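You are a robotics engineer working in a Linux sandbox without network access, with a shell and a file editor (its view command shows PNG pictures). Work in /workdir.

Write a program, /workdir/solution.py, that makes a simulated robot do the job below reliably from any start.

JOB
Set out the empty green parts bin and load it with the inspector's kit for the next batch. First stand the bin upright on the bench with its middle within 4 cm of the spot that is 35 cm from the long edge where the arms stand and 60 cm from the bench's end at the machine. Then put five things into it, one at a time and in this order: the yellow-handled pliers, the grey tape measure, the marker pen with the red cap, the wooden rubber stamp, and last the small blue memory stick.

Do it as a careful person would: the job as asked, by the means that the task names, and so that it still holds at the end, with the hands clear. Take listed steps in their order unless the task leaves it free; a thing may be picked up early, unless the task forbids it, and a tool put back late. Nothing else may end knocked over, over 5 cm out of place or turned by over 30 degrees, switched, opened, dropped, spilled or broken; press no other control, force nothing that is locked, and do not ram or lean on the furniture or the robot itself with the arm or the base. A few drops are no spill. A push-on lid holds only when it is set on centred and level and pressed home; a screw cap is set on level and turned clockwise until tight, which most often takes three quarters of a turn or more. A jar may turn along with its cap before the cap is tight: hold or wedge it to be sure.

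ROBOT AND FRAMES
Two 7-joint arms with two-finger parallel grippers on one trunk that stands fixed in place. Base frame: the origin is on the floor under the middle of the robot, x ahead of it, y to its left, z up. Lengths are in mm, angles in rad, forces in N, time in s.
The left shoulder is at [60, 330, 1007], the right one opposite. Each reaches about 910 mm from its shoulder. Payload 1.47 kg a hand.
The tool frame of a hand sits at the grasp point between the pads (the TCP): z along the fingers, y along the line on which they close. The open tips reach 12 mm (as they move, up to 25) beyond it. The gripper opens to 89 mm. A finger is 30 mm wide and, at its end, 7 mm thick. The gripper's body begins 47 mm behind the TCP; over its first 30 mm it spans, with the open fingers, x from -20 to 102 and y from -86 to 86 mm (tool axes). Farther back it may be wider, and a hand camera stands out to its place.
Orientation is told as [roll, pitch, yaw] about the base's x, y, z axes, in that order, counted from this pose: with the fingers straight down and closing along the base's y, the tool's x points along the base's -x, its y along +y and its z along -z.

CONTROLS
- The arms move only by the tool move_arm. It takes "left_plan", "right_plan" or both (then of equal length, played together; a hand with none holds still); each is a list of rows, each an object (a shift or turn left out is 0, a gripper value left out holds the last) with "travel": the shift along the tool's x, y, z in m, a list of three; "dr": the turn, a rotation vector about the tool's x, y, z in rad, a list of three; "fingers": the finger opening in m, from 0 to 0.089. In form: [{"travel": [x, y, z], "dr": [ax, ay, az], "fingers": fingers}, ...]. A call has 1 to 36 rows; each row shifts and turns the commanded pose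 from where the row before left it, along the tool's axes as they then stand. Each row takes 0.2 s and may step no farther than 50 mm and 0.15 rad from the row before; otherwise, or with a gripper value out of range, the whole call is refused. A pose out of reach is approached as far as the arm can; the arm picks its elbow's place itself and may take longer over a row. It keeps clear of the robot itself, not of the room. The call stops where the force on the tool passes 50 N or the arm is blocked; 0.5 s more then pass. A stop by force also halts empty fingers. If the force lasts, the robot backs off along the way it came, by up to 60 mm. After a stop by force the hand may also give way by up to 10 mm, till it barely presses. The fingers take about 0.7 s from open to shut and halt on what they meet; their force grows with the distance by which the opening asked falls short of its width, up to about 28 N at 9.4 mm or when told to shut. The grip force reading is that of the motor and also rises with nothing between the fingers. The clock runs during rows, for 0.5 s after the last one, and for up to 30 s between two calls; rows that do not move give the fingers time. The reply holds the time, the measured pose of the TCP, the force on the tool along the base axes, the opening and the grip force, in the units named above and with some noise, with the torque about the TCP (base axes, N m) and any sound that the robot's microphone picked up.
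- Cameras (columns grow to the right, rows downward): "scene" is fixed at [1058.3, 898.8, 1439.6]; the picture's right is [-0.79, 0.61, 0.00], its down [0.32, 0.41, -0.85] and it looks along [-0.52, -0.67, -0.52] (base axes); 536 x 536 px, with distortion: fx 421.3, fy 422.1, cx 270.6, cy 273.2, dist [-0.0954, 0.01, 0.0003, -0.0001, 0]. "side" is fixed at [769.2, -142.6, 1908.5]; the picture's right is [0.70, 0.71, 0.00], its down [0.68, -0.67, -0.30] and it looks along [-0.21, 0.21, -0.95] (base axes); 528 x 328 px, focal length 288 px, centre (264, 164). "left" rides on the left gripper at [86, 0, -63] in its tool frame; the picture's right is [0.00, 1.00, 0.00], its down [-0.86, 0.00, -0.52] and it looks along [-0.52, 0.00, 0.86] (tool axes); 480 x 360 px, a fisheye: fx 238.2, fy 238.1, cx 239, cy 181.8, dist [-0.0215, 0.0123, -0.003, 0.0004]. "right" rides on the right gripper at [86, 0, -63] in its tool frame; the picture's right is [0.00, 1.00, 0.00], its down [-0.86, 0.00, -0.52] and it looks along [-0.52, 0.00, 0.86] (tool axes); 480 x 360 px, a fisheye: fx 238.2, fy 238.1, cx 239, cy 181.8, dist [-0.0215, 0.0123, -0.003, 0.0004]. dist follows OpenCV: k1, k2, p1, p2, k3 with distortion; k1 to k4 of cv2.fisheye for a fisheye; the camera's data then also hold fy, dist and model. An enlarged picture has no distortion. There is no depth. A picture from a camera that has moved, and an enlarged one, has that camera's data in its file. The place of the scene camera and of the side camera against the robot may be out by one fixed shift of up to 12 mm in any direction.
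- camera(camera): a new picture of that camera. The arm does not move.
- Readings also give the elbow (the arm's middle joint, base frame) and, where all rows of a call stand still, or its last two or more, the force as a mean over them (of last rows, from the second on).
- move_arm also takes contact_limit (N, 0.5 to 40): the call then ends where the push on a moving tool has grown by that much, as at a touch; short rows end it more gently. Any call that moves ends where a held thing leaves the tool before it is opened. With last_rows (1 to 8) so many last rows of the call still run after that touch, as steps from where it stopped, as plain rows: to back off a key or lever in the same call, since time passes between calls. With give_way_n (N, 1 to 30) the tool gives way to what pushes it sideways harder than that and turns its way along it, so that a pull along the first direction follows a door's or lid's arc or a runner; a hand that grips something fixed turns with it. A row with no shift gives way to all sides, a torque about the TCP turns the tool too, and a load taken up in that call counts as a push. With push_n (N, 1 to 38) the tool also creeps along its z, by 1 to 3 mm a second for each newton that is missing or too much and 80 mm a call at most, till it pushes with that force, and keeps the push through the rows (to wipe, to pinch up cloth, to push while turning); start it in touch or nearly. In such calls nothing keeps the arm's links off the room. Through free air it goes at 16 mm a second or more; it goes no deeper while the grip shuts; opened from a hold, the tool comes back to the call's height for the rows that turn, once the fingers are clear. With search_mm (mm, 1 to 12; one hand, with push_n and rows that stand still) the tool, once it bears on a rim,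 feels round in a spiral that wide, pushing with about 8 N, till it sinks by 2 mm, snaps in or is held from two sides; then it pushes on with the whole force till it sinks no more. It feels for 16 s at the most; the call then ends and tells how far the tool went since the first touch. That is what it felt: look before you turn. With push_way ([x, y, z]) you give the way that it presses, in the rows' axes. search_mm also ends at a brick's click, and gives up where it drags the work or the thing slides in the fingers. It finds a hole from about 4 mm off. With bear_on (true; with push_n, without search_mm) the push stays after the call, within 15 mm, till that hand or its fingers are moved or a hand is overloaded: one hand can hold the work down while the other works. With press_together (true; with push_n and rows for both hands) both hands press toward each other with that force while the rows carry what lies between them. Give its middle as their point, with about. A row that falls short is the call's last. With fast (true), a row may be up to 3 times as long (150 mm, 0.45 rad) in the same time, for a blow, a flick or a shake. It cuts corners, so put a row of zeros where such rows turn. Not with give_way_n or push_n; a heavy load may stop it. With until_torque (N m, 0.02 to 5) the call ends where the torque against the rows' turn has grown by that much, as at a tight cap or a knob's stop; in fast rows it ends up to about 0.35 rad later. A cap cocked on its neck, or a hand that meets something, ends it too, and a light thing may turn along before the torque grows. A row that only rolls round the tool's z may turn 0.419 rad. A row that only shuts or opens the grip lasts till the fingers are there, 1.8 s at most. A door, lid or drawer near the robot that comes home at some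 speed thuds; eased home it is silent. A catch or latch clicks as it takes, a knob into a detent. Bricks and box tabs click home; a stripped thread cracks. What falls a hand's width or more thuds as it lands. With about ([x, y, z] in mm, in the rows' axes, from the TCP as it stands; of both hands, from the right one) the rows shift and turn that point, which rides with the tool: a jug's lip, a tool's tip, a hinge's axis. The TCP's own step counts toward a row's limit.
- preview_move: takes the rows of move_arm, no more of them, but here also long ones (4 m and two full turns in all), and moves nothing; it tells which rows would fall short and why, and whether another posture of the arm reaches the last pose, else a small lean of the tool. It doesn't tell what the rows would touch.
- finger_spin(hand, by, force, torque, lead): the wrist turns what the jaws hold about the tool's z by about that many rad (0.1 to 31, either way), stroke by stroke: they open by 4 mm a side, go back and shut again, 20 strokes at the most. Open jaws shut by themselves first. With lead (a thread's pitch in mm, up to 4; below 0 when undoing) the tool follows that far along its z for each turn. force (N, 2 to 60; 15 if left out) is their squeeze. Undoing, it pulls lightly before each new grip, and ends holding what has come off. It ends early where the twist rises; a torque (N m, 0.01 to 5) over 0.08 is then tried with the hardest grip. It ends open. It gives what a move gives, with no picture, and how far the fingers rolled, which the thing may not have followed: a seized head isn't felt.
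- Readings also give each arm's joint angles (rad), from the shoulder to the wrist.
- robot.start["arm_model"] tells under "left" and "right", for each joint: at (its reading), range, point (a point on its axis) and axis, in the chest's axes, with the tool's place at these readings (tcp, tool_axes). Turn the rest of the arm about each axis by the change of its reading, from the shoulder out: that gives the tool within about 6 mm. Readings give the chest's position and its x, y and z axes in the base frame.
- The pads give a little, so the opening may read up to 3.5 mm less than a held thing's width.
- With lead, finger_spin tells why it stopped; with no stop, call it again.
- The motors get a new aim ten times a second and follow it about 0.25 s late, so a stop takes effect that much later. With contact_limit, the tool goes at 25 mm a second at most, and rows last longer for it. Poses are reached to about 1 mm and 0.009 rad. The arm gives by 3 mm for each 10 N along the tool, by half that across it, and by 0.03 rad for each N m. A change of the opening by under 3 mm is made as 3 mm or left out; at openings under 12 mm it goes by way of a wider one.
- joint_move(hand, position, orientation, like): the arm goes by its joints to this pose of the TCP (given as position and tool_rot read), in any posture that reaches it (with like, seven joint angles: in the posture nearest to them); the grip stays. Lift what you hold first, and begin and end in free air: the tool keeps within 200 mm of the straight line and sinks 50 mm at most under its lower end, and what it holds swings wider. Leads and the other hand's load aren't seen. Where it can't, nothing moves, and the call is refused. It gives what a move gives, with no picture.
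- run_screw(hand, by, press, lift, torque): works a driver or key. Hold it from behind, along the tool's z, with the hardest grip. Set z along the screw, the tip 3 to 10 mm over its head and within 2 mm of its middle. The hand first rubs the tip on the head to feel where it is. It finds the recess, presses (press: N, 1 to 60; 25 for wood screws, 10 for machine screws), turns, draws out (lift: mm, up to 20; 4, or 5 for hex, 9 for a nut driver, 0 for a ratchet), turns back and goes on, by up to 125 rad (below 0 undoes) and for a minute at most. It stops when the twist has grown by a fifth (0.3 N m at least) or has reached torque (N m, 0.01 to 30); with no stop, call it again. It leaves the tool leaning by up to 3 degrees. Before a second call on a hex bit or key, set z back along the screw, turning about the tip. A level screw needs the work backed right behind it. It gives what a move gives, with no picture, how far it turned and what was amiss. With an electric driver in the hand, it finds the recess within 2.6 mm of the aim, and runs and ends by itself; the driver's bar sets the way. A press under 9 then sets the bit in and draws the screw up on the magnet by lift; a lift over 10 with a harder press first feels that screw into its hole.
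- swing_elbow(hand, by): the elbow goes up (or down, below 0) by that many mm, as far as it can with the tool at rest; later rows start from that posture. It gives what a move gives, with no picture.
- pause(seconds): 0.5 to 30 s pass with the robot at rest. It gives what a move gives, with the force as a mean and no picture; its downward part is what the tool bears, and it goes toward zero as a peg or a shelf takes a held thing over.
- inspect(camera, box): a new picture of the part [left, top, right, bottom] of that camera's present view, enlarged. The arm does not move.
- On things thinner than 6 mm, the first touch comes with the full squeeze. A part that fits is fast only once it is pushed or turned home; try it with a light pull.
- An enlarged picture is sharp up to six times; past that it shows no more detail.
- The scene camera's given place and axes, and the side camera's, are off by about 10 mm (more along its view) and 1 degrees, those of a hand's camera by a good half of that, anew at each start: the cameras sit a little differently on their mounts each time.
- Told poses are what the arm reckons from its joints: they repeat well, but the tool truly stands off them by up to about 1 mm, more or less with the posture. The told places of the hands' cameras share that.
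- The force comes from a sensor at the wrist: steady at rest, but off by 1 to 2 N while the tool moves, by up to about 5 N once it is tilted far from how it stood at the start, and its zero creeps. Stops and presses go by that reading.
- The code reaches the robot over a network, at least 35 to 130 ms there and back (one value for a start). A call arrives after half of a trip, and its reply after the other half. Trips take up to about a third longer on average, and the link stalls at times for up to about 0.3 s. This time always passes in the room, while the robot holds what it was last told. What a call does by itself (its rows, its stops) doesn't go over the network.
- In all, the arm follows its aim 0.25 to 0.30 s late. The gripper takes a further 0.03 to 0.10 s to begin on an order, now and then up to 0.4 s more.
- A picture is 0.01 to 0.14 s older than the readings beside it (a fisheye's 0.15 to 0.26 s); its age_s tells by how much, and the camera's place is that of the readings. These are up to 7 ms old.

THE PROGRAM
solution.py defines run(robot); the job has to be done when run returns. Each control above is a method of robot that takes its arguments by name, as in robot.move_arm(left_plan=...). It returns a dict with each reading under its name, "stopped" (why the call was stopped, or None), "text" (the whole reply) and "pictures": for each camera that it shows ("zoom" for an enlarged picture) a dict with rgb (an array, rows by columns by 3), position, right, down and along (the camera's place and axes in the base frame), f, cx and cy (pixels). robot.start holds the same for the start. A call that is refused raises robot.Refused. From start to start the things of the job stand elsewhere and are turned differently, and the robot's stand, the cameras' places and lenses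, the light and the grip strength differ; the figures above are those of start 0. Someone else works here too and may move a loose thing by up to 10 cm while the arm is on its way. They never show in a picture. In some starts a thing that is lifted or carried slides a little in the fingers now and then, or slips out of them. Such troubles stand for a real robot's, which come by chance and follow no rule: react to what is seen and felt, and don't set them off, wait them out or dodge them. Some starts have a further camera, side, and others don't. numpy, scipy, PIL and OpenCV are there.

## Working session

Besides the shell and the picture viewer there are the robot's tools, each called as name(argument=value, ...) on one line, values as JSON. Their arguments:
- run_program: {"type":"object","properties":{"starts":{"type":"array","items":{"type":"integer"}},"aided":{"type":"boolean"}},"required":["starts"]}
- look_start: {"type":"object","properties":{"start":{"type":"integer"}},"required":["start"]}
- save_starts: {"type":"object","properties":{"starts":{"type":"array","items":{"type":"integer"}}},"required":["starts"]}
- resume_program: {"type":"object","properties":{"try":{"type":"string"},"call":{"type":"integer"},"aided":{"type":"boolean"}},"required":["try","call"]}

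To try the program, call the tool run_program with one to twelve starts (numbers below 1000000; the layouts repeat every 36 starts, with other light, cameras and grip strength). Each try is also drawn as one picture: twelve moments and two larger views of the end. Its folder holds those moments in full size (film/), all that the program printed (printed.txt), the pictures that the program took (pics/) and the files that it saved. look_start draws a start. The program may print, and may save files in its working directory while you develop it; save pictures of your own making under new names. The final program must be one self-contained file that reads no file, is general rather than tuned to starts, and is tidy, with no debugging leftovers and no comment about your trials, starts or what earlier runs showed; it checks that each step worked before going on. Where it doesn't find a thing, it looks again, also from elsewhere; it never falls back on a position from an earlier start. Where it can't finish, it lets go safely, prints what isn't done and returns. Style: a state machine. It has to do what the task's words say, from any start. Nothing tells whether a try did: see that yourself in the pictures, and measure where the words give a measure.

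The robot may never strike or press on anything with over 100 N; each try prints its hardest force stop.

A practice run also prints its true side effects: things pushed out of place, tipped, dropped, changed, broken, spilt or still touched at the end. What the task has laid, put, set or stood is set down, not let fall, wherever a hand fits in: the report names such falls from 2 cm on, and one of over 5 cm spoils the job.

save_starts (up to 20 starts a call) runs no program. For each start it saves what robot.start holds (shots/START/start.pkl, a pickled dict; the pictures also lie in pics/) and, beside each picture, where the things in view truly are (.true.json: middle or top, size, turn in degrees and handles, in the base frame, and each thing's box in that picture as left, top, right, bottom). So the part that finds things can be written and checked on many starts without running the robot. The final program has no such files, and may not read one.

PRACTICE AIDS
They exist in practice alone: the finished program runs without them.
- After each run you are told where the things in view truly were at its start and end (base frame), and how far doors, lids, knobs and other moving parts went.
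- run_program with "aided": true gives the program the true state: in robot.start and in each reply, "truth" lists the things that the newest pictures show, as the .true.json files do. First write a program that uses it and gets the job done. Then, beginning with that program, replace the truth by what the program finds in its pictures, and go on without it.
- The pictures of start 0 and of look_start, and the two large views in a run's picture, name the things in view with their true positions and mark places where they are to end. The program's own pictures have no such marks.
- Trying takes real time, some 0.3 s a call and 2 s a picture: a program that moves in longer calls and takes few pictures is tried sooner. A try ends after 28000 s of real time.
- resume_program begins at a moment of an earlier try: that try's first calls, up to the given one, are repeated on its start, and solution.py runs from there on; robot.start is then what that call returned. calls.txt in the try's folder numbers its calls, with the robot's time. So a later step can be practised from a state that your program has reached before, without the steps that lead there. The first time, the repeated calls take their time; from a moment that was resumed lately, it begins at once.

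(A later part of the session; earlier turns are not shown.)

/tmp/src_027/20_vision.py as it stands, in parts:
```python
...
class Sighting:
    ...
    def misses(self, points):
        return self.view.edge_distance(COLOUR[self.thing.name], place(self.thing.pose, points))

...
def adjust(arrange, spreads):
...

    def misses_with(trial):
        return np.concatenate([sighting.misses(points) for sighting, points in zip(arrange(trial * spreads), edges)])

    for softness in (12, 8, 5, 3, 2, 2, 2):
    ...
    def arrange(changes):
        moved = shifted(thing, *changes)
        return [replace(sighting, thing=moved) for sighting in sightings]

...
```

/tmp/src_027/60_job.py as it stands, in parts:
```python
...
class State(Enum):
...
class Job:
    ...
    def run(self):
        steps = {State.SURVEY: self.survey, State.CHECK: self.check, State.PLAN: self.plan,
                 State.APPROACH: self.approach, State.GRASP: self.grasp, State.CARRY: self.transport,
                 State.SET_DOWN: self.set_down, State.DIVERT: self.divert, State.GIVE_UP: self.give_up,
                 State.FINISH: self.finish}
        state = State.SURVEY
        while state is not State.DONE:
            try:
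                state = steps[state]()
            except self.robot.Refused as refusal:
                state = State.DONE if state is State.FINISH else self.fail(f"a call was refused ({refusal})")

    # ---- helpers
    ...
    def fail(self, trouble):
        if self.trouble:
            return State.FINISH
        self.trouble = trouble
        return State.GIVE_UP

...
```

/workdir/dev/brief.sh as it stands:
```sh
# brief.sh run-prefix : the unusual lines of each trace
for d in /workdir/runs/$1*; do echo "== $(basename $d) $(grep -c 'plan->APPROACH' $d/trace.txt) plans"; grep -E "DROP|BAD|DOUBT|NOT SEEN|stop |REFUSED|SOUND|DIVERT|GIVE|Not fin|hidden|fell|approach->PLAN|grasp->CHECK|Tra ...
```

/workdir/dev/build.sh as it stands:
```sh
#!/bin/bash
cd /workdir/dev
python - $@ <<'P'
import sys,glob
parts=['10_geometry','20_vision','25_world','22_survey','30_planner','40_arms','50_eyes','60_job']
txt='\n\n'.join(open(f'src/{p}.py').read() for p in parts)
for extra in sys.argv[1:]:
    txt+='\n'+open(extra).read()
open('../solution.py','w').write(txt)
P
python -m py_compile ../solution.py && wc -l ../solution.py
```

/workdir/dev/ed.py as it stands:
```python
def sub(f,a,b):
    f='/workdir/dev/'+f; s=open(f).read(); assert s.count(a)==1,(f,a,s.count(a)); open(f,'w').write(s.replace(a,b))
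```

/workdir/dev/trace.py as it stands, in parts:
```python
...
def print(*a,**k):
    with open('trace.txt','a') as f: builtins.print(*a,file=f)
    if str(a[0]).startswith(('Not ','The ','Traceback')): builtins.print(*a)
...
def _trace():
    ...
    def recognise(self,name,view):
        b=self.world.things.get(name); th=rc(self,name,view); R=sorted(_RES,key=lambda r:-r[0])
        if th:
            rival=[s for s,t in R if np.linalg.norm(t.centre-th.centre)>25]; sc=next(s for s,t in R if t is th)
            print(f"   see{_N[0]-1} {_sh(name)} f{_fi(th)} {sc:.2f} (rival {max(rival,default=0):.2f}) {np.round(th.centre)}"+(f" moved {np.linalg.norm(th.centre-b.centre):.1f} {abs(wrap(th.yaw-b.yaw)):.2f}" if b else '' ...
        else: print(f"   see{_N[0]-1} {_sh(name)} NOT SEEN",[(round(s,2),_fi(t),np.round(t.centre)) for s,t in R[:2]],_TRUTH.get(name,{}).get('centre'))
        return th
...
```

```bash
cd /workdir/dev; python - <<'E'
from ed import sub
sub('trace.py','sc=next(s for s,t in R if t is th)','sc=next((s for s,t in R if t is th),-1)')
E
cd ../runs; sed -n 8,45p 029_start428/trace.txt | cut -c1-180; echo; grep -B5 -A6 "width 38.8" 029_start435/trace.txt | cut -c1-170; echo;  grep -B8 -A8 "DOUBT stamp" 029_start426/trace.txt | cut -c1-170
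```

```text
   stamp f0 [530.  68. 759.] 95 err(-0.9,0.3,-0) tilt0
   stick f0 [ 677. -196.  724.] 167 err(-0.8,-0.3,1) tilt0
   mounts {'left': array([ -2. ,   2.5,   0.8,  -8.9, -11. ,   5.2]), 'right': array([ 1.2,  0.5, 12.8, -3. ,  4.3, -2.8])} cpu58
[58s #32] plan->APPROACH bin f0 left w3.0 final=False cost 0.6 from [805. 304. 782.] to [743. 300. 782.] cpu3
   see8 bin f0 0.94 (rival 0.44) [804. 303. 782.] moved 1.7 0.00  err(-2.4,0.3,0) tilt0
[112s #43] grasp->CARRY width 2.8 off [ 0.6 -0.2  0.4] cpu0
   let go at [-1.1 -0.4  0.3] w 2.8
   see9 bin f0 0.98 (rival 0.76) [740. 301. 782.] moved 1.7 0.00  err(-2.6,-0.1,0) tilt0
[134s #55] plan->APPROACH bin f0 left w3.0 final=True cost 0.3 from [740. 301. 782.] to [815. -10. 782.] cpu1
   see10 bin f0 0.95 (rival 0.60) [743. 301. 782.] moved 2.1 0.00  err(-0.5,0.3,1) tilt0
[150s #63] grasp->CHECK width 24.8 off [ -0.4   0.7 133.3] cpu0
   see11 bin f0 0.86 (rival 0.53) [648. 321. 782.] moved 96.5 0.01  err(-1.0,-0.2,0) tilt0
[154s #67] plan->APPROACH bin f0 left w3.0 final=True cost 0.3 from [648. 321. 782.] to [815. -10. 782.] cpu1
   see12 bin f0 0.94 (rival 0.60) [649. 322. 782.] moved 1.5 0.00  err(0.1,0.8,0) tilt0
[170s #77] grasp->CARRY width 3.2 off [0.2 0.3 0.9] cpu0
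   stop left [708.2 308.7 874.2] stopped in row 6 (left hand): the held thing left the tool; the commanded pose is now the  [0.8, 0.1, 0.2]
   NOT ARRIVED [788.  57. 871.] [708. 309. 874.] [0.075, 0.457, -0.04, 1.866, -0.059, 0.403, 0.15]
The parts bin slipped out of the fingers.
[179s #81] transport->CHECK width 0.0 off [-80.1 251.6 133.3] cpu0
   see13 bin f0 0.88 (rival 0.56) [658. 307. 782.] moved 91.7 0.06  err(-1.8,-1.4,-0) tilt0
[183s #85] plan->APPROACH bin f0 left w3.0 final=True cost 0.3 from [658. 307. 782.] to [815. -10. 782.] cpu1
   see14 bin f0 0.96 (rival 0.48) [660. 308. 782.] moved 2.3 0.00  err(-0.3,0.4,-0) tilt0
[199s #95] grasp->CARRY width 3.2 off [ 0.6 -0.3  0.2] cpu0
   let go at [ 0.1 -0.4 21.2] w 3.2
   see15 bin f0 0.99 (rival 0.75) [811. -14. 782.] moved 5.3 0.00  err(-2.3,-0.8,0) tilt0
[221s #107] plan->APPROACH pliers f0 left w50 final=False cost 3.1 from [562. -73. 727.] to [ 576. -121.  727.] cpu3
   see16 pliers f0 0.89 (rival 0.60) [564. -73. 727.] moved 1.8 0.01  err(0.0,-0.9,-0) tilt1
[243s #118] grasp->CARRY width 53.2 off [ 0.2 -0.3 -0.3] cpu0
   let go at [-0.1 -0.5 -0.2] w 53.2
   see17 pliers f0 0.91 (rival 0.62) [ 576. -120.  727.] moved 1.1 0.00  err(-1.2,0.4,-0) tilt1
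[266s #129] plan->APPROACH pliers f0 right w50 final=True cost 2.8 from [ 576. -120.  727.] to [827.  -4. 743.] cpu0
   see18 pliers f0 0.90 (rival 0.60) [ 576. -121.  727.] moved 1.0 0.00  err(-1.0,-0.5,-0) tilt1
[289s #140] grasp->CARRY width 50.0 off [-0.2 -0.6 -0.5] cpu0
   let go at [ 0.   0.8 -0.7] w 50.0
   see21 pliers f0 0.94 (rival 0.59) [829.   2. 730.] moved 5.3 0.01 in err(0.6,0.4,1) tilt1
   see21 bin f0 0.90 (rival 0.75) [810. -14. 782.] moved 0.5 0.00  err(-2.8,-0.8,-0) tilt0
[323s #157] plan->APPROACH measure f0 right w71 final=False cost 4.5 from [ 877. -237.  753.] to [ 820. -240.  753.] cpu1
   see22 measure f0 1.01 (rival 0.00) [ 872. -236.  753.] moved 4.6 0.18  err(-0.8,0.8,-0) tilt1

   let go at [-0.5  0.6  1.1] w 32.0
   see19 measure f0 0.79 (rival 0.56) [806. -97. 758.] moved 2.3 0.01 in err(-0.3,-2.1,1) tilt1
   see19 bin f0 0.96 (rival 0.01) [863. -58. 784.] moved 1.6 0.00  err(-3.7,-3.9,-1) tilt0
[281s #126] plan->APPROACH pen f0 right w17 final=True cost 2.8 from [ 687. -377.  730.] to [883. -36. 748.] cpu0
   see20 pen f0 0.91 (rival 0.68) [ 684. -379.  730.] moved 3.7 0.01  err(-1.5,0.2,-0) tilt0
[304s #138] grasp->CHECK width 38.8 off [ 0.5 -0.4 98.3] cpu0
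   see21 pen f0 0.86 (rival 0.65) [ 750. -389.  730.] moved 67.5 0.14  err(-0.9,-0.4,-0) tilt0
[309s #142] plan->APPROACH pen f0 right w17 final=True cost 2.8 from [ 750. -389.  730.] to [883. -36. 748.] cpu0
   see22 pen f0 0.93 (rival 0.69) [ 749. -389.  730.] moved 1.1 0.00  err(-1.7,0.3,-0) tilt0
[325s #152] grasp->CARRY width 16.8 off [-0.3  0.3 -1. ] cpu0
   let go at [ 0.1 -0.   1.6] w 16.8
   see25 pen f0 0.89 (rival 0.67) [887. -39. 747.] moved 4.5 0.01 in err(-1.2,-0.8,-0) tilt3

[171s #73] plan->APPROACH pliers f0 right w50 final=True cost 7.0 from [549. -96. 729.] to [832.  -1. 745.] cpu0
   see12 pliers f0 0.93 (rival 0.61) [547. -94. 729.] moved 2.1 0.00  err(-1.8,0.4,-0) tilt1
[197s #85] grasp->CARRY width 49.9 off [ 0.4 -0.1 -1.1] cpu0
   stop right [567.2 -92.6 819.2] stopped in row 13 (right hand): the held thing left the tool; the commanded pose is now th [-0.4, -0.2, 0.1]
   NOT ARRIVED [586. -91. 916.] [567. -93. 819.] [0.527, 0.449, -0.012, 1.918, -0.401, 0.747, 2.128]
The pliers slipped out of the fingers.
[207s #89] transport->CHECK width 0.0 off [-265.   -82.2  155.8] cpu0
   see13 pliers f0 0.83 (rival 0.62) [565. -65. 729.] moved 14.8 0.38  err(0.7,-1.8,-0) tilt1
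   see13 DOUBT stamp 0.94 [-12.  13.   0.] -0.16 err(12.0,-13.4,9) tilt0 BAD
[214s #93] plan->CHECK {'rubber stamp'} cpu0
   see14 stamp f0 0.93 (rival 0.00) [523.  67. 760.] moved 17.1 0.15  err(0.3,-0.9,0) tilt0
[219s #97] plan->APPROACH pliers f0 right w50 final=True cost 5.7 from [565. -65. 729.] to [832.  -1. 745.] cpu0
   see15 pliers f0 0.92 (rival 0.61) [562. -63. 729.] moved 3.3 0.01  err(-1.8,0.5,0) tilt1
[239s #107] grasp->CARRY width 49.5 off [ 0.1  0.3 -1.6] cpu0
   let go at [-0.   0.2 -2.1] w 49.5
   see18 pliers f0 0.92 (rival 0.60) [833.   2. 732.] moved 2.4 0.01 in err(-0.9,-1.2,-1) tilt1
   see18 bin f0 1.00 (rival 0.83) [815. -11. 784.] moved 0.9 0.00  err(-2.8,-3.1,0) tilt0
```

```bash
cd /workdir/dev; python - <<'E'
from ed import sub
sub('src/60_job.py','''            except self.robot.Refused as refusal:
                state = State.DONE if state is State.FINISH else self.fail(f"a call was refused ({refusal})")
''','''            except (self.robot.Refused, ValueError, IndexError, cv2.error) as error:
                state = State.DONE if state is State.FINISH else self.fail(f"the {state.name} step failed ({error})")
''')
E
./build.sh truth.py trace.py; python -c "
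import numpy as np; print(np.linalg.LinAlgError.__mro__)"
```

```text
2049 ../solution.py
(<class 'numpy.linalg.LinAlgError'>, <class 'ValueError'>, <class 'Exception'>, <class 'BaseException'>, <class 'object'>)
```

run_program(starts=[433,436,437,438,439,440,441,442,443,444,445,446], aided=true)

```text
start 433: the program ran to its end; ended at 712 s after 394 calls; force stops 0; side effects: none; picture: runs/030_start433/film.png
truly, at the start (base frame, mm): parts bin middle [820.0, 72.0, 782.0], turned -3.0 degrees; robot bench top [1050.0, 35.0, 720.0], turned -180.0 degrees; pliers middle [593.0, -132.0, 728.0], turned 126.0 degrees; tape measure middle [899.0, -256.0, 753.0], turned 67.0 degrees; marker pen middle [736.0, -307.0, 729.0], turned -99.0 degrees; rubber stamp middle [591.0, 17.0, 759.0], turned -26.0 degrees; memory stick middle [774.0, -204.0, 724.0], turned -12.0 degrees
truly, at the end (base frame, mm): parts bin middle [865.0, -58.0, 782.0], turned -77.0 degrees; robot bench top [1050.0, 35.0, 720.0], turned -180.0 degrees; pliers middle [882.0, -38.0, 732.0], turned 159.0 degrees; tape measure middle [806.0, -98.0, 757.0], turned -28.0 degrees; marker pen middle [916.0, -68.0, 745.0], turned -128.0 degrees; rubber stamp middle [793.0, -50.0, 763.0], turned 153.0 degrees; memory stick middle [852.0, -45.0, 746.0], turned -125.0 degrees
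The pliers slipped out of the fingers.
The rubber stamp slipped out of the fingers.
The memory stick slipped out of the fingers.
The memory stick slipped out of the fingers.
The memory stick slipped out of the fingers.
The bin stands on its spot, with the kit in it.

start 436: the program ran to its end; ended at 428 s after 225 calls; force stops 0; side effects: none; picture: runs/030_start436/film.png
truly, at the start (base frame, mm): parts bin middle [764.0, 53.0, 782.0], turned -8.0 degrees; robot bench top [1000.0, 35.0, 720.0], turned 180.0 degrees; pliers middle [560.0, -149.0, 728.0], turned 152.0 degrees; tape measure middle [803.0, -318.0, 753.0], turned 6.0 degrees; marker pen middle [654.0, -376.0, 729.0], turned 27.0 degrees; rubber stamp middle [571.0, 39.0, 759.0], turned 163.0 degrees; memory stick middle [691.0, -221.0, 724.0], turned -133.0 degrees
truly, at the end (base frame, mm): parts bin middle [834.0, -53.0, 782.0], turned -76.0 degrees; robot bench top [1000.0, 35.0, 720.0], turned 180.0 degrees; pliers middle [854.0, -35.0, 732.0], turned 159.0 degrees; tape measure middle [775.0, -95.0, 757.0], turned -28.0 degrees; marker pen middle [859.0, -43.0, 746.0], turned 51.0 degrees; rubber stamp middle [764.0, -46.0, 763.0], turned 152.0 degrees; memory stick middle [816.0, -36.0, 741.0], turned -123.0 degrees
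The pliers slipped out of the fingers.
The tape measure slipped out of the fingers.
The bin stands on its spot, with the kit in it.

start 437: the program ran to its end; ended at 532 s after 261 calls; force stops 0; side effects: none; picture: runs/030_start437/film.png
truly, at the start (base frame, mm): parts bin middle [750.0, 235.0, 782.0], turned -90.0 degrees; robot bench top [1000.0, 35.0, 720.0], turned 180.0 degrees; pliers middle [534.0, -174.0, 728.0], turned -104.0 degrees; tape measure middle [834.0, -244.0, 753.0], turned 65.0 degrees; marker pen middle [596.0, -295.0, 729.0], turned 8.0 degrees; rubber stamp middle [569.0, -12.0, 759.0], turned -160.0 degrees; memory stick middle [640.0, -225.0, 724.0], turned -95.0 degrees
truly, at the end (base frame, mm): parts bin middle [829.0, -50.0, 782.0], turned -76.0 degrees; robot bench top [1000.0, 35.0, 720.0], turned 180.0 degrees; pliers middle [851.0, -33.0, 732.0], turned 161.0 degrees; tape measure middle [772.0, -91.0, 757.0], turned -27.0 degrees; marker pen middle [852.0, -39.0, 747.0], turned 48.0 degrees; rubber stamp middle [760.0, -43.0, 763.0], turned 153.0 degrees; memory stick middle [811.0, -45.0, 743.0], turned -129.0 degrees
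The bin stands on its spot, with the kit in it.

start 438: the program ran to its end; ended at 586 s after 294 calls; force stops 0; side effects: none; picture: runs/030_start438/film.png
truly, at the start (base frame, mm): parts bin middle [750.0, 285.0, 782.0], turned -90.0 degrees; robot bench top [1000.0, 85.0, 720.0], turned 180.0 degrees; pliers middle [660.0, 25.0, 728.0], turned -113.0 degrees; tape measure middle [838.0, -218.0, 753.0], turned -137.0 degrees; marker pen middle [591.0, -298.0, 729.0], turned 7.0 degrees; rubber stamp middle [531.0, 59.0, 759.0], turned -73.0 degrees; memory stick middle [674.0, -200.0, 724.0], turned -81.0 degrees
truly, at the end (base frame, mm): parts bin middle [818.0, -8.0, 782.0], turned -73.0 degrees; robot bench top [1000.0, 85.0, 720.0], turned 180.0 degrees; pliers middle [838.0, 9.0, 732.0], turned 164.0 degrees; tape measure middle [761.0, -54.0, 757.0], turned 156.0 degrees; marker pen middle [846.0, 3.0, 746.0], turned 53.0 degrees; rubber stamp middle [746.0, -4.0, 763.0], turned -21.0 degrees; memory stick middle [805.0, -7.0, 740.0], turned -127.0 degrees
The bin stands on its spot, with the kit in it.

start 439: the program ran to its end; ended at 541 s after 279 calls; force stops 0; side effects: none; picture: runs/030_start439/film.png
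truly, at the start (base frame, mm): parts bin middle [770.0, 169.0, 782.0], turned -69.0 degrees; robot bench top [1000.0, 85.0, 720.0], turned -180.0 degrees; pliers middle [562.0, -131.0, 728.0], turned -65.0 degrees; tape measure middle [808.0, -285.0, 753.0], turned 118.0 degrees; marker pen middle [640.0, -338.0, 729.0], turned 145.0 degrees; rubber stamp middle [544.0, 61.0, 759.0], turned 107.0 degrees; memory stick middle [785.0, -187.0, 724.0], turned 37.0 degrees
truly, at the end (base frame, mm): parts bin middle [816.0, -8.0, 782.0], turned -73.0 degrees; robot bench top [1000.0, 85.0, 720.0], turned -180.0 degrees; pliers middle [836.0, 14.0, 732.0], turned 164.0 degrees; tape measure middle [764.0, -54.0, 757.0], turned 155.0 degrees; marker pen middle [826.0, 10.0, 747.0], turned -124.0 degrees; rubber stamp middle [744.0, -6.0, 763.0], turned 156.0 degrees; memory stick middle [807.0, 12.0, 745.0], turned 59.0 degrees
The pliers slipped out of the fingers.
The bin stands on its spot, with the kit in it.

start 440: the program ran to its end; ended at 470 s after 239 calls; force stops 0; side effects: none; picture: runs/030_start440/film.png
truly, at the start (base frame, mm): parts bin middle [751.0, 264.0, 782.0], turned 179.0 degrees; robot bench top [1000.0, 135.0, 720.0], turned 180.0 degrees; pliers middle [535.0, -60.0, 728.0], turned -96.0 degrees; tape measure middle [823.0, -231.0, 753.0], turned 106.0 degrees; marker pen middle [648.0, -292.0, 729.0], turned 91.0 degrees; rubber stamp middle [625.0, 74.0, 759.0], turned 118.0 degrees; memory stick middle [762.0, -119.0, 724.0], turned 122.0 degrees
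truly, at the end (base frame, mm): parts bin middle [813.0, 38.0, 782.0], turned -70.0 degrees; robot bench top [1000.0, 135.0, 720.0], turned 180.0 degrees; pliers middle [831.0, 61.0, 732.0], turned 167.0 degrees; tape measure middle [759.0, -10.0, 757.0], turned 159.0 degrees; marker pen middle [833.0, 55.0, 747.0], turned 57.0 degrees; rubber stamp middle [742.0, 37.0, 763.0], turned 159.0 degrees; memory stick middle [803.0, 48.0, 742.0], turned -120.0 degrees
The bin stands on its spot, with the kit in it.

start 441: the program ran to its end; ended at 509 s after 258 calls; force stops 0; side effects: none; picture: runs/030_start441/film.png
truly, at the start (base frame, mm): parts bin middle [766.0, 262.0, 782.0], turned 101.0 degrees; robot bench top [1000.0, 85.0, 720.0], turned 180.0 degrees; pliers middle [535.0, -80.0, 728.0], turned -122.0 degrees; tape measure middle [769.0, -269.0, 753.0], turned 3.0 degrees; marker pen middle [629.0, -306.0, 729.0], turned 155.0 degrees; rubber stamp middle [545.0, 112.0, 759.0], turned -26.0 degrees; memory stick middle [692.0, -190.0, 724.0], turned -128.0 degrees
truly, at the end (base frame, mm): parts bin middle [818.0, -9.0, 782.0], turned -73.0 degrees; robot bench top [1000.0, 85.0, 720.0], turned 180.0 degrees; pliers middle [836.0, 9.0, 732.0], turned 165.0 degrees; tape measure middle [761.0, -54.0, 757.0], turned -25.0 degrees; marker pen middle [839.0, 5.0, 747.0], turned 54.0 degrees; rubber stamp middle [745.0, -5.0, 763.0], turned -23.0 degrees; memory stick middle [806.0, -4.0, 741.0], turned -123.0 degrees
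The marker pen slipped out of the fingers.
The bin stands on its spot, with the kit in it.

start 442: the program ran to its end; ended at 560 s after 277 calls; force stops 0; side effects: none; picture: runs/030_start442/film.png
truly, at the start (base frame, mm): parts bin middle [780.0, 291.0, 782.0], turned -94.0 degrees; robot bench top [1000.0, 85.0, 720.0], turned 180.0 degrees; pliers middle [571.0, -101.0, 728.0], turned -57.0 degrees; tape measure middle [841.0, -237.0, 753.0], turned 18.0 degrees; marker pen middle [667.0, -344.0, 729.0], turned -54.0 degrees; rubber stamp middle [582.0, 93.0, 759.0], turned -133.0 degrees; memory stick middle [740.0, -165.0, 724.0], turned -66.0 degrees
truly, at the end (base frame, mm): parts bin middle [815.0, -11.0, 782.0], turned -73.0 degrees; robot bench top [1000.0, 85.0, 720.0], turned 180.0 degrees; pliers middle [833.0, 9.0, 732.0], turned 164.0 degrees; tape measure middle [757.0, -55.0, 757.0], turned -24.0 degrees; marker pen middle [829.0, 6.0, 748.0], turned 53.0 degrees; rubber stamp middle [744.0, -7.0, 763.0], turned 159.0 degrees; memory stick middle [807.0, 11.0, 745.0], turned 60.0 degrees
truly, parts that move: spray bottle trigger turns from 0 (shut) to 20 (open) degrees: -0 at the start, -0 to -0 on the way, -0 at the end
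The rubber stamp slipped out of the fingers.
The rubber stamp slipped out of the fingers.
The bin stands on its spot, with the kit in it.

start 443: the program ran to its end; ended at 431 s after 212 calls; force stops 0; side effects: none; picture: runs/030_start443/film.png
truly, at the start (base frame, mm): parts bin middle [764.0, 121.0, 782.0], turned -46.0 degrees; robot bench top [1000.0, 85.0, 720.0], turned -180.0 degrees; pliers middle [563.0, -140.0, 728.0], turned 97.0 degrees; tape measure middle [823.0, -262.0, 753.0], turned 157.0 degrees; marker pen middle [600.0, -325.0, 729.0], turned 61.0 degrees; rubber stamp middle [544.0, 65.0, 759.0], turned -45.0 degrees; memory stick middle [708.0, -220.0, 724.0], turned -83.0 degrees
truly, at the end (base frame, mm): parts bin middle [816.0, -11.0, 782.0], turned -73.0 degrees; robot bench top [1000.0, 85.0, 720.0], turned -180.0 degrees; pliers middle [836.0, 8.0, 732.0], turned 164.0 degrees; tape measure middle [759.0, -55.0, 757.0], turned 155.0 degrees; marker pen middle [838.0, 2.0, 747.0], turned 52.0 degrees; rubber stamp middle [746.0, -7.0, 763.0], turned -24.0 degrees; memory stick middle [815.0, 5.0, 743.0], turned 55.0 degrees
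The bin stands on its spot, with the kit in it.

start 444: the program ran to its end; ended at 453 s after 232 calls; force stops 0; side effects: none; picture: runs/030_start444/film.png
truly, at the start (base frame, mm): parts bin middle [750.0, 235.0, 782.0], turned -90.0 degrees; robot bench top [1000.0, 35.0, 720.0], turned 180.0 degrees; pliers middle [632.0, -131.0, 728.0], turned 93.0 degrees; tape measure middle [809.0, -237.0, 753.0], turned 78.0 degrees; marker pen middle [630.0, -305.0, 729.0], turned 122.0 degrees; rubber stamp middle [561.0, 23.0, 759.0], turned 133.0 degrees; memory stick middle [743.0, -210.0, 724.0], turned -173.0 degrees
truly, at the end (base frame, mm): parts bin middle [832.0, -55.0, 782.0], turned -76.0 degrees; robot bench top [1000.0, 35.0, 720.0], turned 180.0 degrees; pliers middle [854.0, -37.0, 732.0], turned 161.0 degrees; tape measure middle [772.0, -96.0, 757.0], turned -27.0 degrees; marker pen middle [840.0, -33.0, 746.0], turned -127.0 degrees; rubber stamp middle [760.0, -47.0, 763.0], turned 155.0 degrees; memory stick middle [805.0, -38.0, 740.0], turned -106.0 degrees
The bin stands on its spot, with the kit in it.

start 445: the program ran to its end; ended at 439 s after 213 calls; force stops 0; side effects: none; picture: runs/030_start445/film.png
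truly, at the start (base frame, mm): parts bin middle [783.0, 205.0, 782.0], turned 160.0 degrees; robot bench top [1000.0, 35.0, 720.0], turned -180.0 degrees; pliers middle [599.0, -149.0, 728.0], turned 76.0 degrees; tape measure middle [761.0, -351.0, 753.0], turned -126.0 degrees; marker pen middle [625.0, -403.0, 729.0], turned -64.0 degrees; rubber stamp middle [561.0, 54.0, 759.0], turned 78.0 degrees; memory stick middle [688.0, -227.0, 724.0], turned -149.0 degrees
truly, at the end (base frame, mm): parts bin middle [833.0, -56.0, 782.0], turned -76.0 degrees; robot bench top [1000.0, 35.0, 720.0], turned -180.0 degrees; pliers middle [856.0, -36.0, 732.0], turned 158.0 degrees; tape measure middle [774.0, -97.0, 757.0], turned 151.0 degrees; marker pen middle [854.0, -44.0, 747.0], turned 50.0 degrees; rubber stamp middle [765.0, -48.0, 763.0], turned 152.0 degrees; memory stick middle [814.0, -50.0, 741.0], turned -124.0 degrees
The bin stands on its spot, with the kit in it.

start 446: the program ran to its end; ended at 534 s after 281 calls; force stops 0; side effects: none; picture: runs/030_start446/film.png
truly, at the start (base frame, mm): parts bin middle [796.0, 373.0, 782.0], turned 1.0 degrees; robot bench top [1000.0, 135.0, 720.0], turned 180.0 degrees; pliers middle [577.0, -29.0, 728.0], turned 36.0 degrees; tape measure middle [908.0, -160.0, 753.0], turned 50.0 degrees; marker pen middle [653.0, -199.0, 729.0], turned 144.0 degrees; rubber stamp middle [633.0, 149.0, 759.0], turned -177.0 degrees; memory stick middle [776.0, -103.0, 724.0], turned -27.0 degrees
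truly, at the end (base frame, mm): parts bin middle [817.0, 36.0, 782.0], turned -70.0 degrees; robot bench top [1000.0, 135.0, 720.0], turned 180.0 degrees; pliers middle [836.0, 58.0, 732.0], turned 165.0 degrees; tape measure middle [764.0, -13.0, 757.0], turned -21.0 degrees; marker pen middle [832.0, 58.0, 748.0], turned -126.0 degrees; rubber stamp middle [743.0, 35.0, 763.0], turned 159.0 degrees; memory stick middle [806.0, 58.0, 745.0], turned 54.0 degrees
The parts bin slipped out of the fingers.
The bin stands on its spot, with the kit in it.
```

```bash
cd /workdir/dev; ./build.sh; sh brief.sh 030 | grep -v "stick f1 .* in err"
```

```text
1930 ../solution.py
== 030_start433 16 plans
   measure f0 [ 909. -255.  752.] 91 err(10.0,0.9,24) tilt1 BAD
   stop right [ 630.2 -123.3  909.9] row 17 (right hand): LEFT
   see13 DOUBT measure 0.51 [ 0. -3.  0.] 0.40 err(10.0,0.9,24) tilt1 BAD
   stop right [ 676.8 -105.6  899.9] row 13 (right hand): LEFT
   see30 stamp f2 0.72 (rival 0.19) [ 688. -204.  742.] moved 103.5 2.52  err(1.3,1.1,1) tilt108
[425s #224] plan->APPROACH stamp f2 right w32 final=False cost 6.5 from [ 688. -204.  742.] to [ 654. -169.  757.] cpu4
   see31 stamp f2 0.92 (rival 0.68) [ 684. -201.  742.] moved 4.8 0.02  err(-2.6,4.0,0) tilt108
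   see32 DOUBT measure 0.54 [16.  7.  0.] 0.44 err(-0.7,0.2,-0) tilt1
   see34 DOUBT measure 0.56 [3. 4. 0.] 0.53 err(0.7,-0.3,2) tilt1
[480s #253] approach->PLAN  cpu0
[531s #284] plan->APPROACH stick f0 right w58 final=False cost 10.3 from [ 769. -202.  723.] to [ 745. -244.  723.] cpu3
   stop right [ 696.9 -200.4  782. ] row 8 (right hand): LEFT
[596s #323] plan->APPROACH stick f0 right w18 final=True cost 12.6 from [ 709. -216.  723.] to [861. -46. 764.] cpu0
   stop right [ 672.2 -107.   825.9] row 13 (right hand): LEFT
[625s #341] plan->APPROACH stick f0 right w18 final=True cost 13.6 from [ 678. -118.  723.] to [861. -46. 764.] cpu0
   stop right [ 672.3 -106.9  863. ] row 15 (right hand): LEFT
   see51 DOUBT pen 0.73 [ 36. -28.   0.] 0.01 err(-34.8,27.5,-2) tilt71 BAD
== 030_start436 8 plans
   stop right [ 556.7 -158.5  767.8] row 3 (right hand): LEFT
   stop right [ 737.9 -280.4  830.9] row 4 (right hand): LEFT
== 030_start437 10 plans
   measure f0 [ 839. -245.  756.] 81 err(4.5,-0.8,16) tilt1 BAD
   see9 DOUBT stamp 0.48 [16.  4.  0.] -0.05 err(0.9,1.2,0) tilt0
   stop right [ 543.3 -175.6  750.7] row 1 (right hand): LEFT
[168s #70] grasp->CHECK width 72.0 off [ 0.7 -1.5 99. ] cpu0
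[293s #133] approach->PLAN  cpu0
== 030_start438 11 plans
[203s #89] grasp->CHECK width 72.0 off [  0.9   0.3 101.9] cpu0
   see13 pliers f1 0.65 (rival 0.45) [611. -44. 731.] moved 62.8 0.49  err(6.5,4.9,-3) tilt1 BAD
[208s #93] plan->APPROACH pliers f1 left w24 final=False cost 0.0 from [611. -44. 731.] to [611. -44. 731.] cpu0
   see14 pliers f1 0.71 (rival 0.48) [614. -43. 731.] moved 3.6 0.00  err(9.9,6.1,-4) tilt1 BAD
[237s #107] grasp->CHECK width 74.4 off [ 0.5 -0.  95.9] cpu0
== 030_start439 11 plans
   measure f0 [ 805. -285.  755.] 109 err(-2.8,-0.2,-9) tilt1 BAD
   stop right [ 575.9 -111.   803.5] row 13 (right hand): LEFT
[283s #131] approach->PLAN  cpu0
[449s #226] grasp->CHECK width 40.0 off [-0.2  0.2 98.8] cpu0
== 030_start440 8 plans
== 030_start441 11 plans
[194s #81] grasp->CHECK width 72.1 off [ -0.2   0.2 102.8] cpu0
   stop right [ 600.3 -115.1  812.7] row 21 (right hand): LEFT
   see24 DOUBT measure 0.60 [2. 5. 0.] 0.41 err(-1.1,-1.3,0) tilt1
[351s #164] approach->PLAN  cpu0
   see26 DOUBT measure 0.60 [2. 4. 0.] 0.43 err(-0.9,-0.7,-0) tilt1
[362s #172] approach->PLAN  cpu0
== 030_start442 10 plans
   stop right [627.8 -54.8 833.6] row 21 (right hand): LEFT
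   see25 stamp f1 0.89 (rival 0.39) [569. -73. 736.] moved 65.6 2.81  err(1.4,0.8,1) tilt89
[360s #175] plan->APPROACH stamp f1 left w32 final=False cost 1.7 from [569. -73. 736.] to [572. -71. 759.] cpu2
   see26 stamp f1 0.89 (rival 0.46) [571. -73. 736.] moved 1.7 0.00  err(3.0,1.5,0) tilt89
   stop left [562.8 -84.8 822.8] row 24 (left hand): LEFT
   see27 stamp f1 0.76 (rival 0.50) [ 542. -159.  736.] moved 94.5 2.78  err(1.7,0.1,0) tilt89
[407s #196] plan->APPROACH stamp f1 left w32 final=False cost 2.0 from [ 542. -159.  736.] to [ 566. -160.  759.] cpu2
   see28 stamp f1 0.81 (rival 0.42) [ 542. -158.  736.] moved 1.1 0.00  err(1.5,1.2,0) tilt89
== 030_start443 7 plans
   let go at [ 0.  -0.7 11.6] w 2.7
[363s #176] grasp->CHECK width 40.0 off [ 0.4 -0.3 99.4] cpu0
== 030_start444 8 plans
== 030_start445 7 plans
== 030_start446 10 plans
   stop left [786.5 102.6 871.8] row 17 (left hand): LEFT
   stop left [786.5 102.7 871.9] row 1 (left hand): LEFT
```

```bash
cd /workdir/runs; grep -B4 -A8 "row 1 (right" 030_start437/trace.txt | cut -c1-200; echo; grep -B4 -A16 "203s #89" 030_start438/trace.txt | cut -c1-170; echo; grep -B3 -A10 "row 17" 030_start446/trace.txt | cut -c1-200; echo; tail -12 030_start433/trace.txt | cut -c1-170
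```

```text
[134s #53] plan->CHECK {'rubber stamp'} cpu0
   see10 stamp f0 0.98 (rival 0.00) [571. -13. 761.] moved 2.4 0.01  err(1.6,-1.1,-0) tilt0
[139s #57] plan->APPROACH pliers f0 right w50 final=True cost 2.8 from [ 542. -173.  730.] to [846. -43. 746.] cpu0
   see11 pliers f0 0.95 (rival 0.60) [ 542. -175.  730.] moved 1.8 0.01  err(0.2,0.9,-0) tilt1
   stop right [ 543.3 -175.6  750.7] stopped in row 1 (right hand): the held thing left the tool; the commanded pose is now the [-2.0, -2.5, 1.7]
[168s #70] grasp->CHECK width 72.0 off [ 0.7 -1.5 99. ] cpu0
   see12 pliers f0 0.84 (rival 0.61) [ 564. -139.  730.] moved 42.6 0.45  err(2.0,1.3,-1) tilt1
[174s #74] plan->APPROACH pliers f0 left w50 final=False cost 4.1 from [ 564. -139.  730.] to [651.  92. 730.] cpu2
   see13 pliers f0 0.91 (rival 0.59) [ 567. -140.  730.] moved 2.7 0.00  err(4.4,0.1,-1) tilt1
[200s #86] grasp->CARRY width 53.6 off [-0.3  1.  -2. ] cpu0
   let go at [ 0.  -0.3 -1.6] w 53.6
   see14 pliers f0 0.92 (rival 0.63) [650.  90. 730.] moved 1.8 0.02  err(2.2,-0.2,-0) tilt1
[223s #99] plan->APPROACH pliers f0 right w50 final=True cost 2.8 from [650.  90. 730.] to [846. -43. 746.] cpu0

   let go at [ 1.2 -0.9  0.1] w 2.8
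   see11 bin f0 1.00 (rival 0.76) [815. -11. 786.] moved 3.3 0.01  err(-3.0,-3.5,0) tilt0
[178s #78] plan->APPROACH pliers f0 right w50 final=True cost 2.8 from [ 594. -105.  731.] to [832.  -2. 747.] cpu0
   see12 pliers f0 0.95 (rival 0.60) [ 596. -105.  731.] moved 1.9 0.00  err(0.3,-1.2,-0) tilt1
[203s #89] grasp->CHECK width 72.0 off [  0.9   0.3 101.9] cpu0
   see13 pliers f1 0.65 (rival 0.45) [611. -44. 731.] moved 62.8 0.49  err(6.5,4.9,-3) tilt1 BAD
[208s #93] plan->APPROACH pliers f1 left w24 final=False cost 0.0 from [611. -44. 731.] to [611. -44. 731.] cpu0
   see14 pliers f1 0.71 (rival 0.48) [614. -43. 731.] moved 3.6 0.00  err(9.9,6.1,-4) tilt1 BAD
[237s #107] grasp->CHECK width 74.4 off [ 0.5 -0.  95.9] cpu0
   see15 pliers f0 0.90 (rival 0.62) [606. -52. 731.] moved 11.9 0.01  err(-0.7,-1.5,-0) tilt1
[244s #112] plan->APPROACH pliers f0 left w50 final=False cost 3.9 from [606. -52. 731.] to [648. 154. 731.] cpu3
   see16 pliers f0 0.93 (rival 0.60) [606. -52. 731.] moved 0.6 0.00  err(-1.2,-1.3,-0) tilt1
[267s #122] grasp->CARRY width 52.8 off [ 0.2  0.  -3.9] cpu0
   let go at [ 0.5 -0.1 -3.9] w 52.8
   see17 pliers f0 0.94 (rival 0.60) [649. 154. 731.] moved 0.2 0.00  err(-1.1,-1.4,-0) tilt1
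[290s #134] plan->APPROACH pliers f0 right w50 final=True cost 2.8 from [649. 154. 731.] to [832.  -2. 747.] cpu0
   see18 pliers f0 0.94 (rival 0.60) [649. 155. 731.] moved 1.0 0.01  err(-0.2,-1.0,0) tilt1
[315s #146] grasp->CARRY width 49.6 off [ 0.1 -0.4 -3.3] cpu0
   let go at [ 0.3  1.5 -4.4] w 49.6
   see21 pliers f0 0.94 (rival 0.60) [835.   2. 734.] moved 3.4 0.01 in err(-1.3,0.6,1) tilt1
   see21 bin f0 1.01 (rival 0.79) [814. -10. 786.] moved 1.8 0.00  err(-3.5,-1.8,0) tilt0

[123s #52] plan->APPROACH bin f0 left w3.0 final=True cost 0.2 from [797. 372. 780.] to [815.  36. 780.] cpu1
   see10 bin f0 0.89 (rival 0.43) [795. 370. 780.] moved 2.5 0.01  err(-0.9,-2.8,-0) tilt0
[144s #64] grasp->CARRY width 3.2 off [0.4 0.2 1.2] cpu0
   stop left [786.5 102.6 871.8] stopped in row 17 (left hand): the held thing left the tool; the commanded pose is now the [-0.2, 0.8, 0.9]
   NOT ARRIVED [787. 103. 870.] [786. 103. 872.] [0.291, 1.002, 0.143, 0.892, -0.396, 1.019, 0.869]
   stop left [786.5 102.7 871.9] stopped in row 1 (left hand): the held thing left the tool; the commanded pose is now the  [-0.3, 0.6, 0.8]
The parts bin slipped out of the fingers.
[155s #68] transport->CHECK width 0.0 off [ -3.9   1.8 134.4] cpu0
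   see11 bin f0 0.93 (rival 0.00) [820.  52. 780.] moved 15.9 0.12  err(-1.3,-3.0,-0) tilt0
[160s #72] plan->APPROACH bin f0 left w3.0 final=True cost 0.2 from [820.  52. 780.] to [815.  36. 780.] cpu1
   see12 bin f0 0.94 (rival 0.45) [821.  54. 780.] moved 2.0 0.00  err(-0.4,-1.2,-0) tilt0
[176s #82] grasp->CARRY width 3.2 off [0.1 0.9 0.1] cpu0
   let go at [ 0.8 -0.3  0.4] w 2.9
   see13 bin f0 0.98 (rival 0.74) [816.  33. 780.] moved 2.9 0.00  err(-1.2,-3.2,-0) tilt0

   see48 stick f0 0.99 (rival 0.00) [ 676. -138.  723.] moved 0.5 0.02  err(1.4,-1.0,0) tilt180
[677s #373] grasp->CARRY width 18.0 off [-0.5 -0.6  1.3] cpu0
   let go at [-0.6  0.7 -4.5] w 18.0
   see51 stick f1 0.82 (rival 0.00) [856. -40. 744.] moved 7.9 3.06 in err(0.1,-0.3,1) tilt91
   see51 bin f0 0.98 (rival 0.74) [865. -59. 781.] moved 0.1 0.00  err(-0.3,-1.3,0) tilt0
   see51 DOUBT pen 0.73 [ 36. -28.   0.] 0.01 err(-34.8,27.5,-2) tilt71 BAD
[704s #389] plan->CHECK {'marker pen'} cpu0
   see52 pen f0 0.80 (rival 0.54) [918. -69. 744.] moved 46.5 0.03 in err(1.9,-1.2,-1) tilt71
   see52 bin f0 0.98 (rival 0.79) [865. -59. 781.] moved 0.3 0.00  err(-0.0,-1.4,0) tilt0
[707s #393] plan->FINISH  cpu0
The bin stands on its spot, with the kit in it.
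[712s #394] finish->DONE bin [865.  -59.4 780.9] spot [891.1 -47.  718.4] loaded 5 cpu0
```

```bash
cd /workdir/dev; python - <<'E'
from ed import sub
sub('src/20_vision.py','''    def misses_with(trial):
        return np.concatenate([sighting.misses(points) for sighting, points in zip(arrange(trial * spreads), edges)])
''','''    def misses_with(values):
        return np.concatenate([sighting.misses(points) for sighting, points in zip(arrange(values * spreads), edges)])
''')
E
./build.sh; cd ..; grep -n -i -E "truth|trial|debug|todo|open\(|pickle|aided|earlier run|start [0-9]" solution.py; grep -n "print(" solution.py; awk 'length>120' solution.py | wc -l; grep -n "  # \|^# " solution.py | cut -c1-170 | grep -v -- "-----"; cp solution.py /tmp/final_031.py
```

```text
1930 ../solution.py
1783:        print(f"The {name} slipped out of the fingers.")
1807:                print(f"The {name} was left in the bin, but is hidden there.")
1829:            print(f"The {name} fell into the bin, and the hand can't take it up there to set it down properly.")
1921:            print(f"Not finished, since {self.trouble}. Not done: {', '.join(steps) or 'the last check'}.")
1923:            print("The bin stands on its spot, with the kit in it.")
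0
32:FINGERS_DOWN = np.diag([1.0, -1.0, -1.0])  # tool x ahead
33:TOLD_ZERO = np.diag([-1.0, 1.0, -1.0])  # the tool's axes at a told orientation of zero
132:    axis: tuple  # the line on which the fingers close
134:    low: float  # height of the pads' lowest corner over the support
135:    slide: float  # how far the grip may shift along the thing
136:    gap: float = 22.0  # opening beyond the width on the way down
137:    round: bool = False  # any level closing line will do
138:    risk: float = 0.0  # the cost of choosing it
139:    twist: float = 0.0  # the closing fingers turn the thing by this much
146:    coloured: list  # the parts in the colour that it is known by
150:    ajar: bool = False  # it has to be pinched shut before it is carried
162:# The bin's x runs from its low front to its back.
241:# The first form of each thing is its usual one.
245:WEIGHT = {BIN: 3.3, PLIERS: 2.1, TAPE: 2.0, PEN: 0.3, STAMP: 0.5, STICK: 0.1}  # N
246:STANDING = (TAPE, STAMP)  # these topple if they are set down askew
247:HEAP = {PEN: 14.0, STICK: 14.0}  # how high over the bin's floor these come to lie on the pliers
439:# Each colour's range of hue, in degrees, and its least saturation.
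443:CLEAR_CHROMA = 36.0  # a colour this far from grey counts even where glare makes it pale
444:WIDEST_ANGLE = 1.05  # off a fisheye's axis
755:COMFORTABLE_BIN, FARTHEST_BIN = 820.0, 850.0  # from the loading arm's shoulder
756:SPOT_LEEWAY = 28.0  # how much of the spot's tolerance may be spent on bringing the bin into reach
757:BIN_ASKEW = -0.1  # from facing the loading arm's shoulder
763:    corner: np.ndarray  # where the arms' edge meets the machine's end
804:    loader: str = None  # the arm that loads the bin
806:    doubted: set = field(default_factory=set)  # things that may no longer be where they were seen
807:    fallen: set = field(default_factory=set)  # things that have slipped, and not been set down since
808:    clutter: list = field(default_factory=list)  # outlines of what else stands on the bench
809:    shunned: list = field(default_factory=list)  # tool poses on the way to which the hand met something
863:MOUNT_SPREAD = (5.0, 5.0, 5.0, 0.01, 0.01, 0.01)  # how far a hand's camera may sit from its told place
865:STEP_REACH = 4  # grid points to each side of an edge
947:EASY, BARRED = 9.0, 100.0  # costs up to which a pick has room to spare, and from which a thing can't be done
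948:DETOUR = 8.0  # the cost that is worth a rest on the way
949:SPARE = 9.0  # margin for the errors of a forecast
950:RELEASE_GAP = 6.0  # opening beyond a thing's width
960:    where: tuple  # x, y, askew, pitch, roll, lift in the bin
980:    hold: np.ndarray  # the thing's pose in the tool frame
981:    end: np.ndarray  # the thing's pose when it is let go
983:    final: bool  # False for a rest on the way
1101:    # ---- costs
1135:    # ---- carries
1326:MARGIN, HEADROOM = 22.0, 30.0  # kept on the way from other things, and over the bench
1327:SAG = 22.0  # how far a load may slide down in the fingers
1328:FORECOURT, ROUND_BIN = 40.0, 150.0  # a load passes this far before the bin, and this far beside its middle
1329:TOUCH = 3.0  # N
1384:    heights = np.minimum(np.maximum.accumulate(heights), np.maximum.accumulate(heights[::-1])[::-1])  # no dips
1518:# Stations from which the bench is seen; the first four make the survey.
1521:OVERHEAD = 330.0  # the camera's height over the bench for a look at one thing
1522:SEEN, GLIMPSED = 0.6, 0.4  # the least agreement for a clear sight of a thing, and for a poor one
1546:        self.obscure = set()  # things of which no clear sight is to be had where they lie
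1547:        self.last_views = {}  # in which each thing was last recognised
1564:        bench = bench_at(views, bench_height(views) - 8)  # most of the detail is a little above the top
1607:        if undisturbed and thing.form is not believed.form:  # from some sides, two forms look alike
1677:MOST_PLANS = 20  # for each thing
1678:MOST_DIVERSIONS = 4  # for each carry
1679:WIDTH_LEEWAY = (-5.0, 10.0)  # of the opening, while a thing is held
1680:SHUT = 1.0  # the most that empty fingers read
1681:EARLY_TOUCH = 34.0  # a load that touches higher than this over its place has met something else
1721:    # ---- helpers
1789:    # ---- states
1857:        # Flat things are taken just over the top, which the tips feel for first.
```

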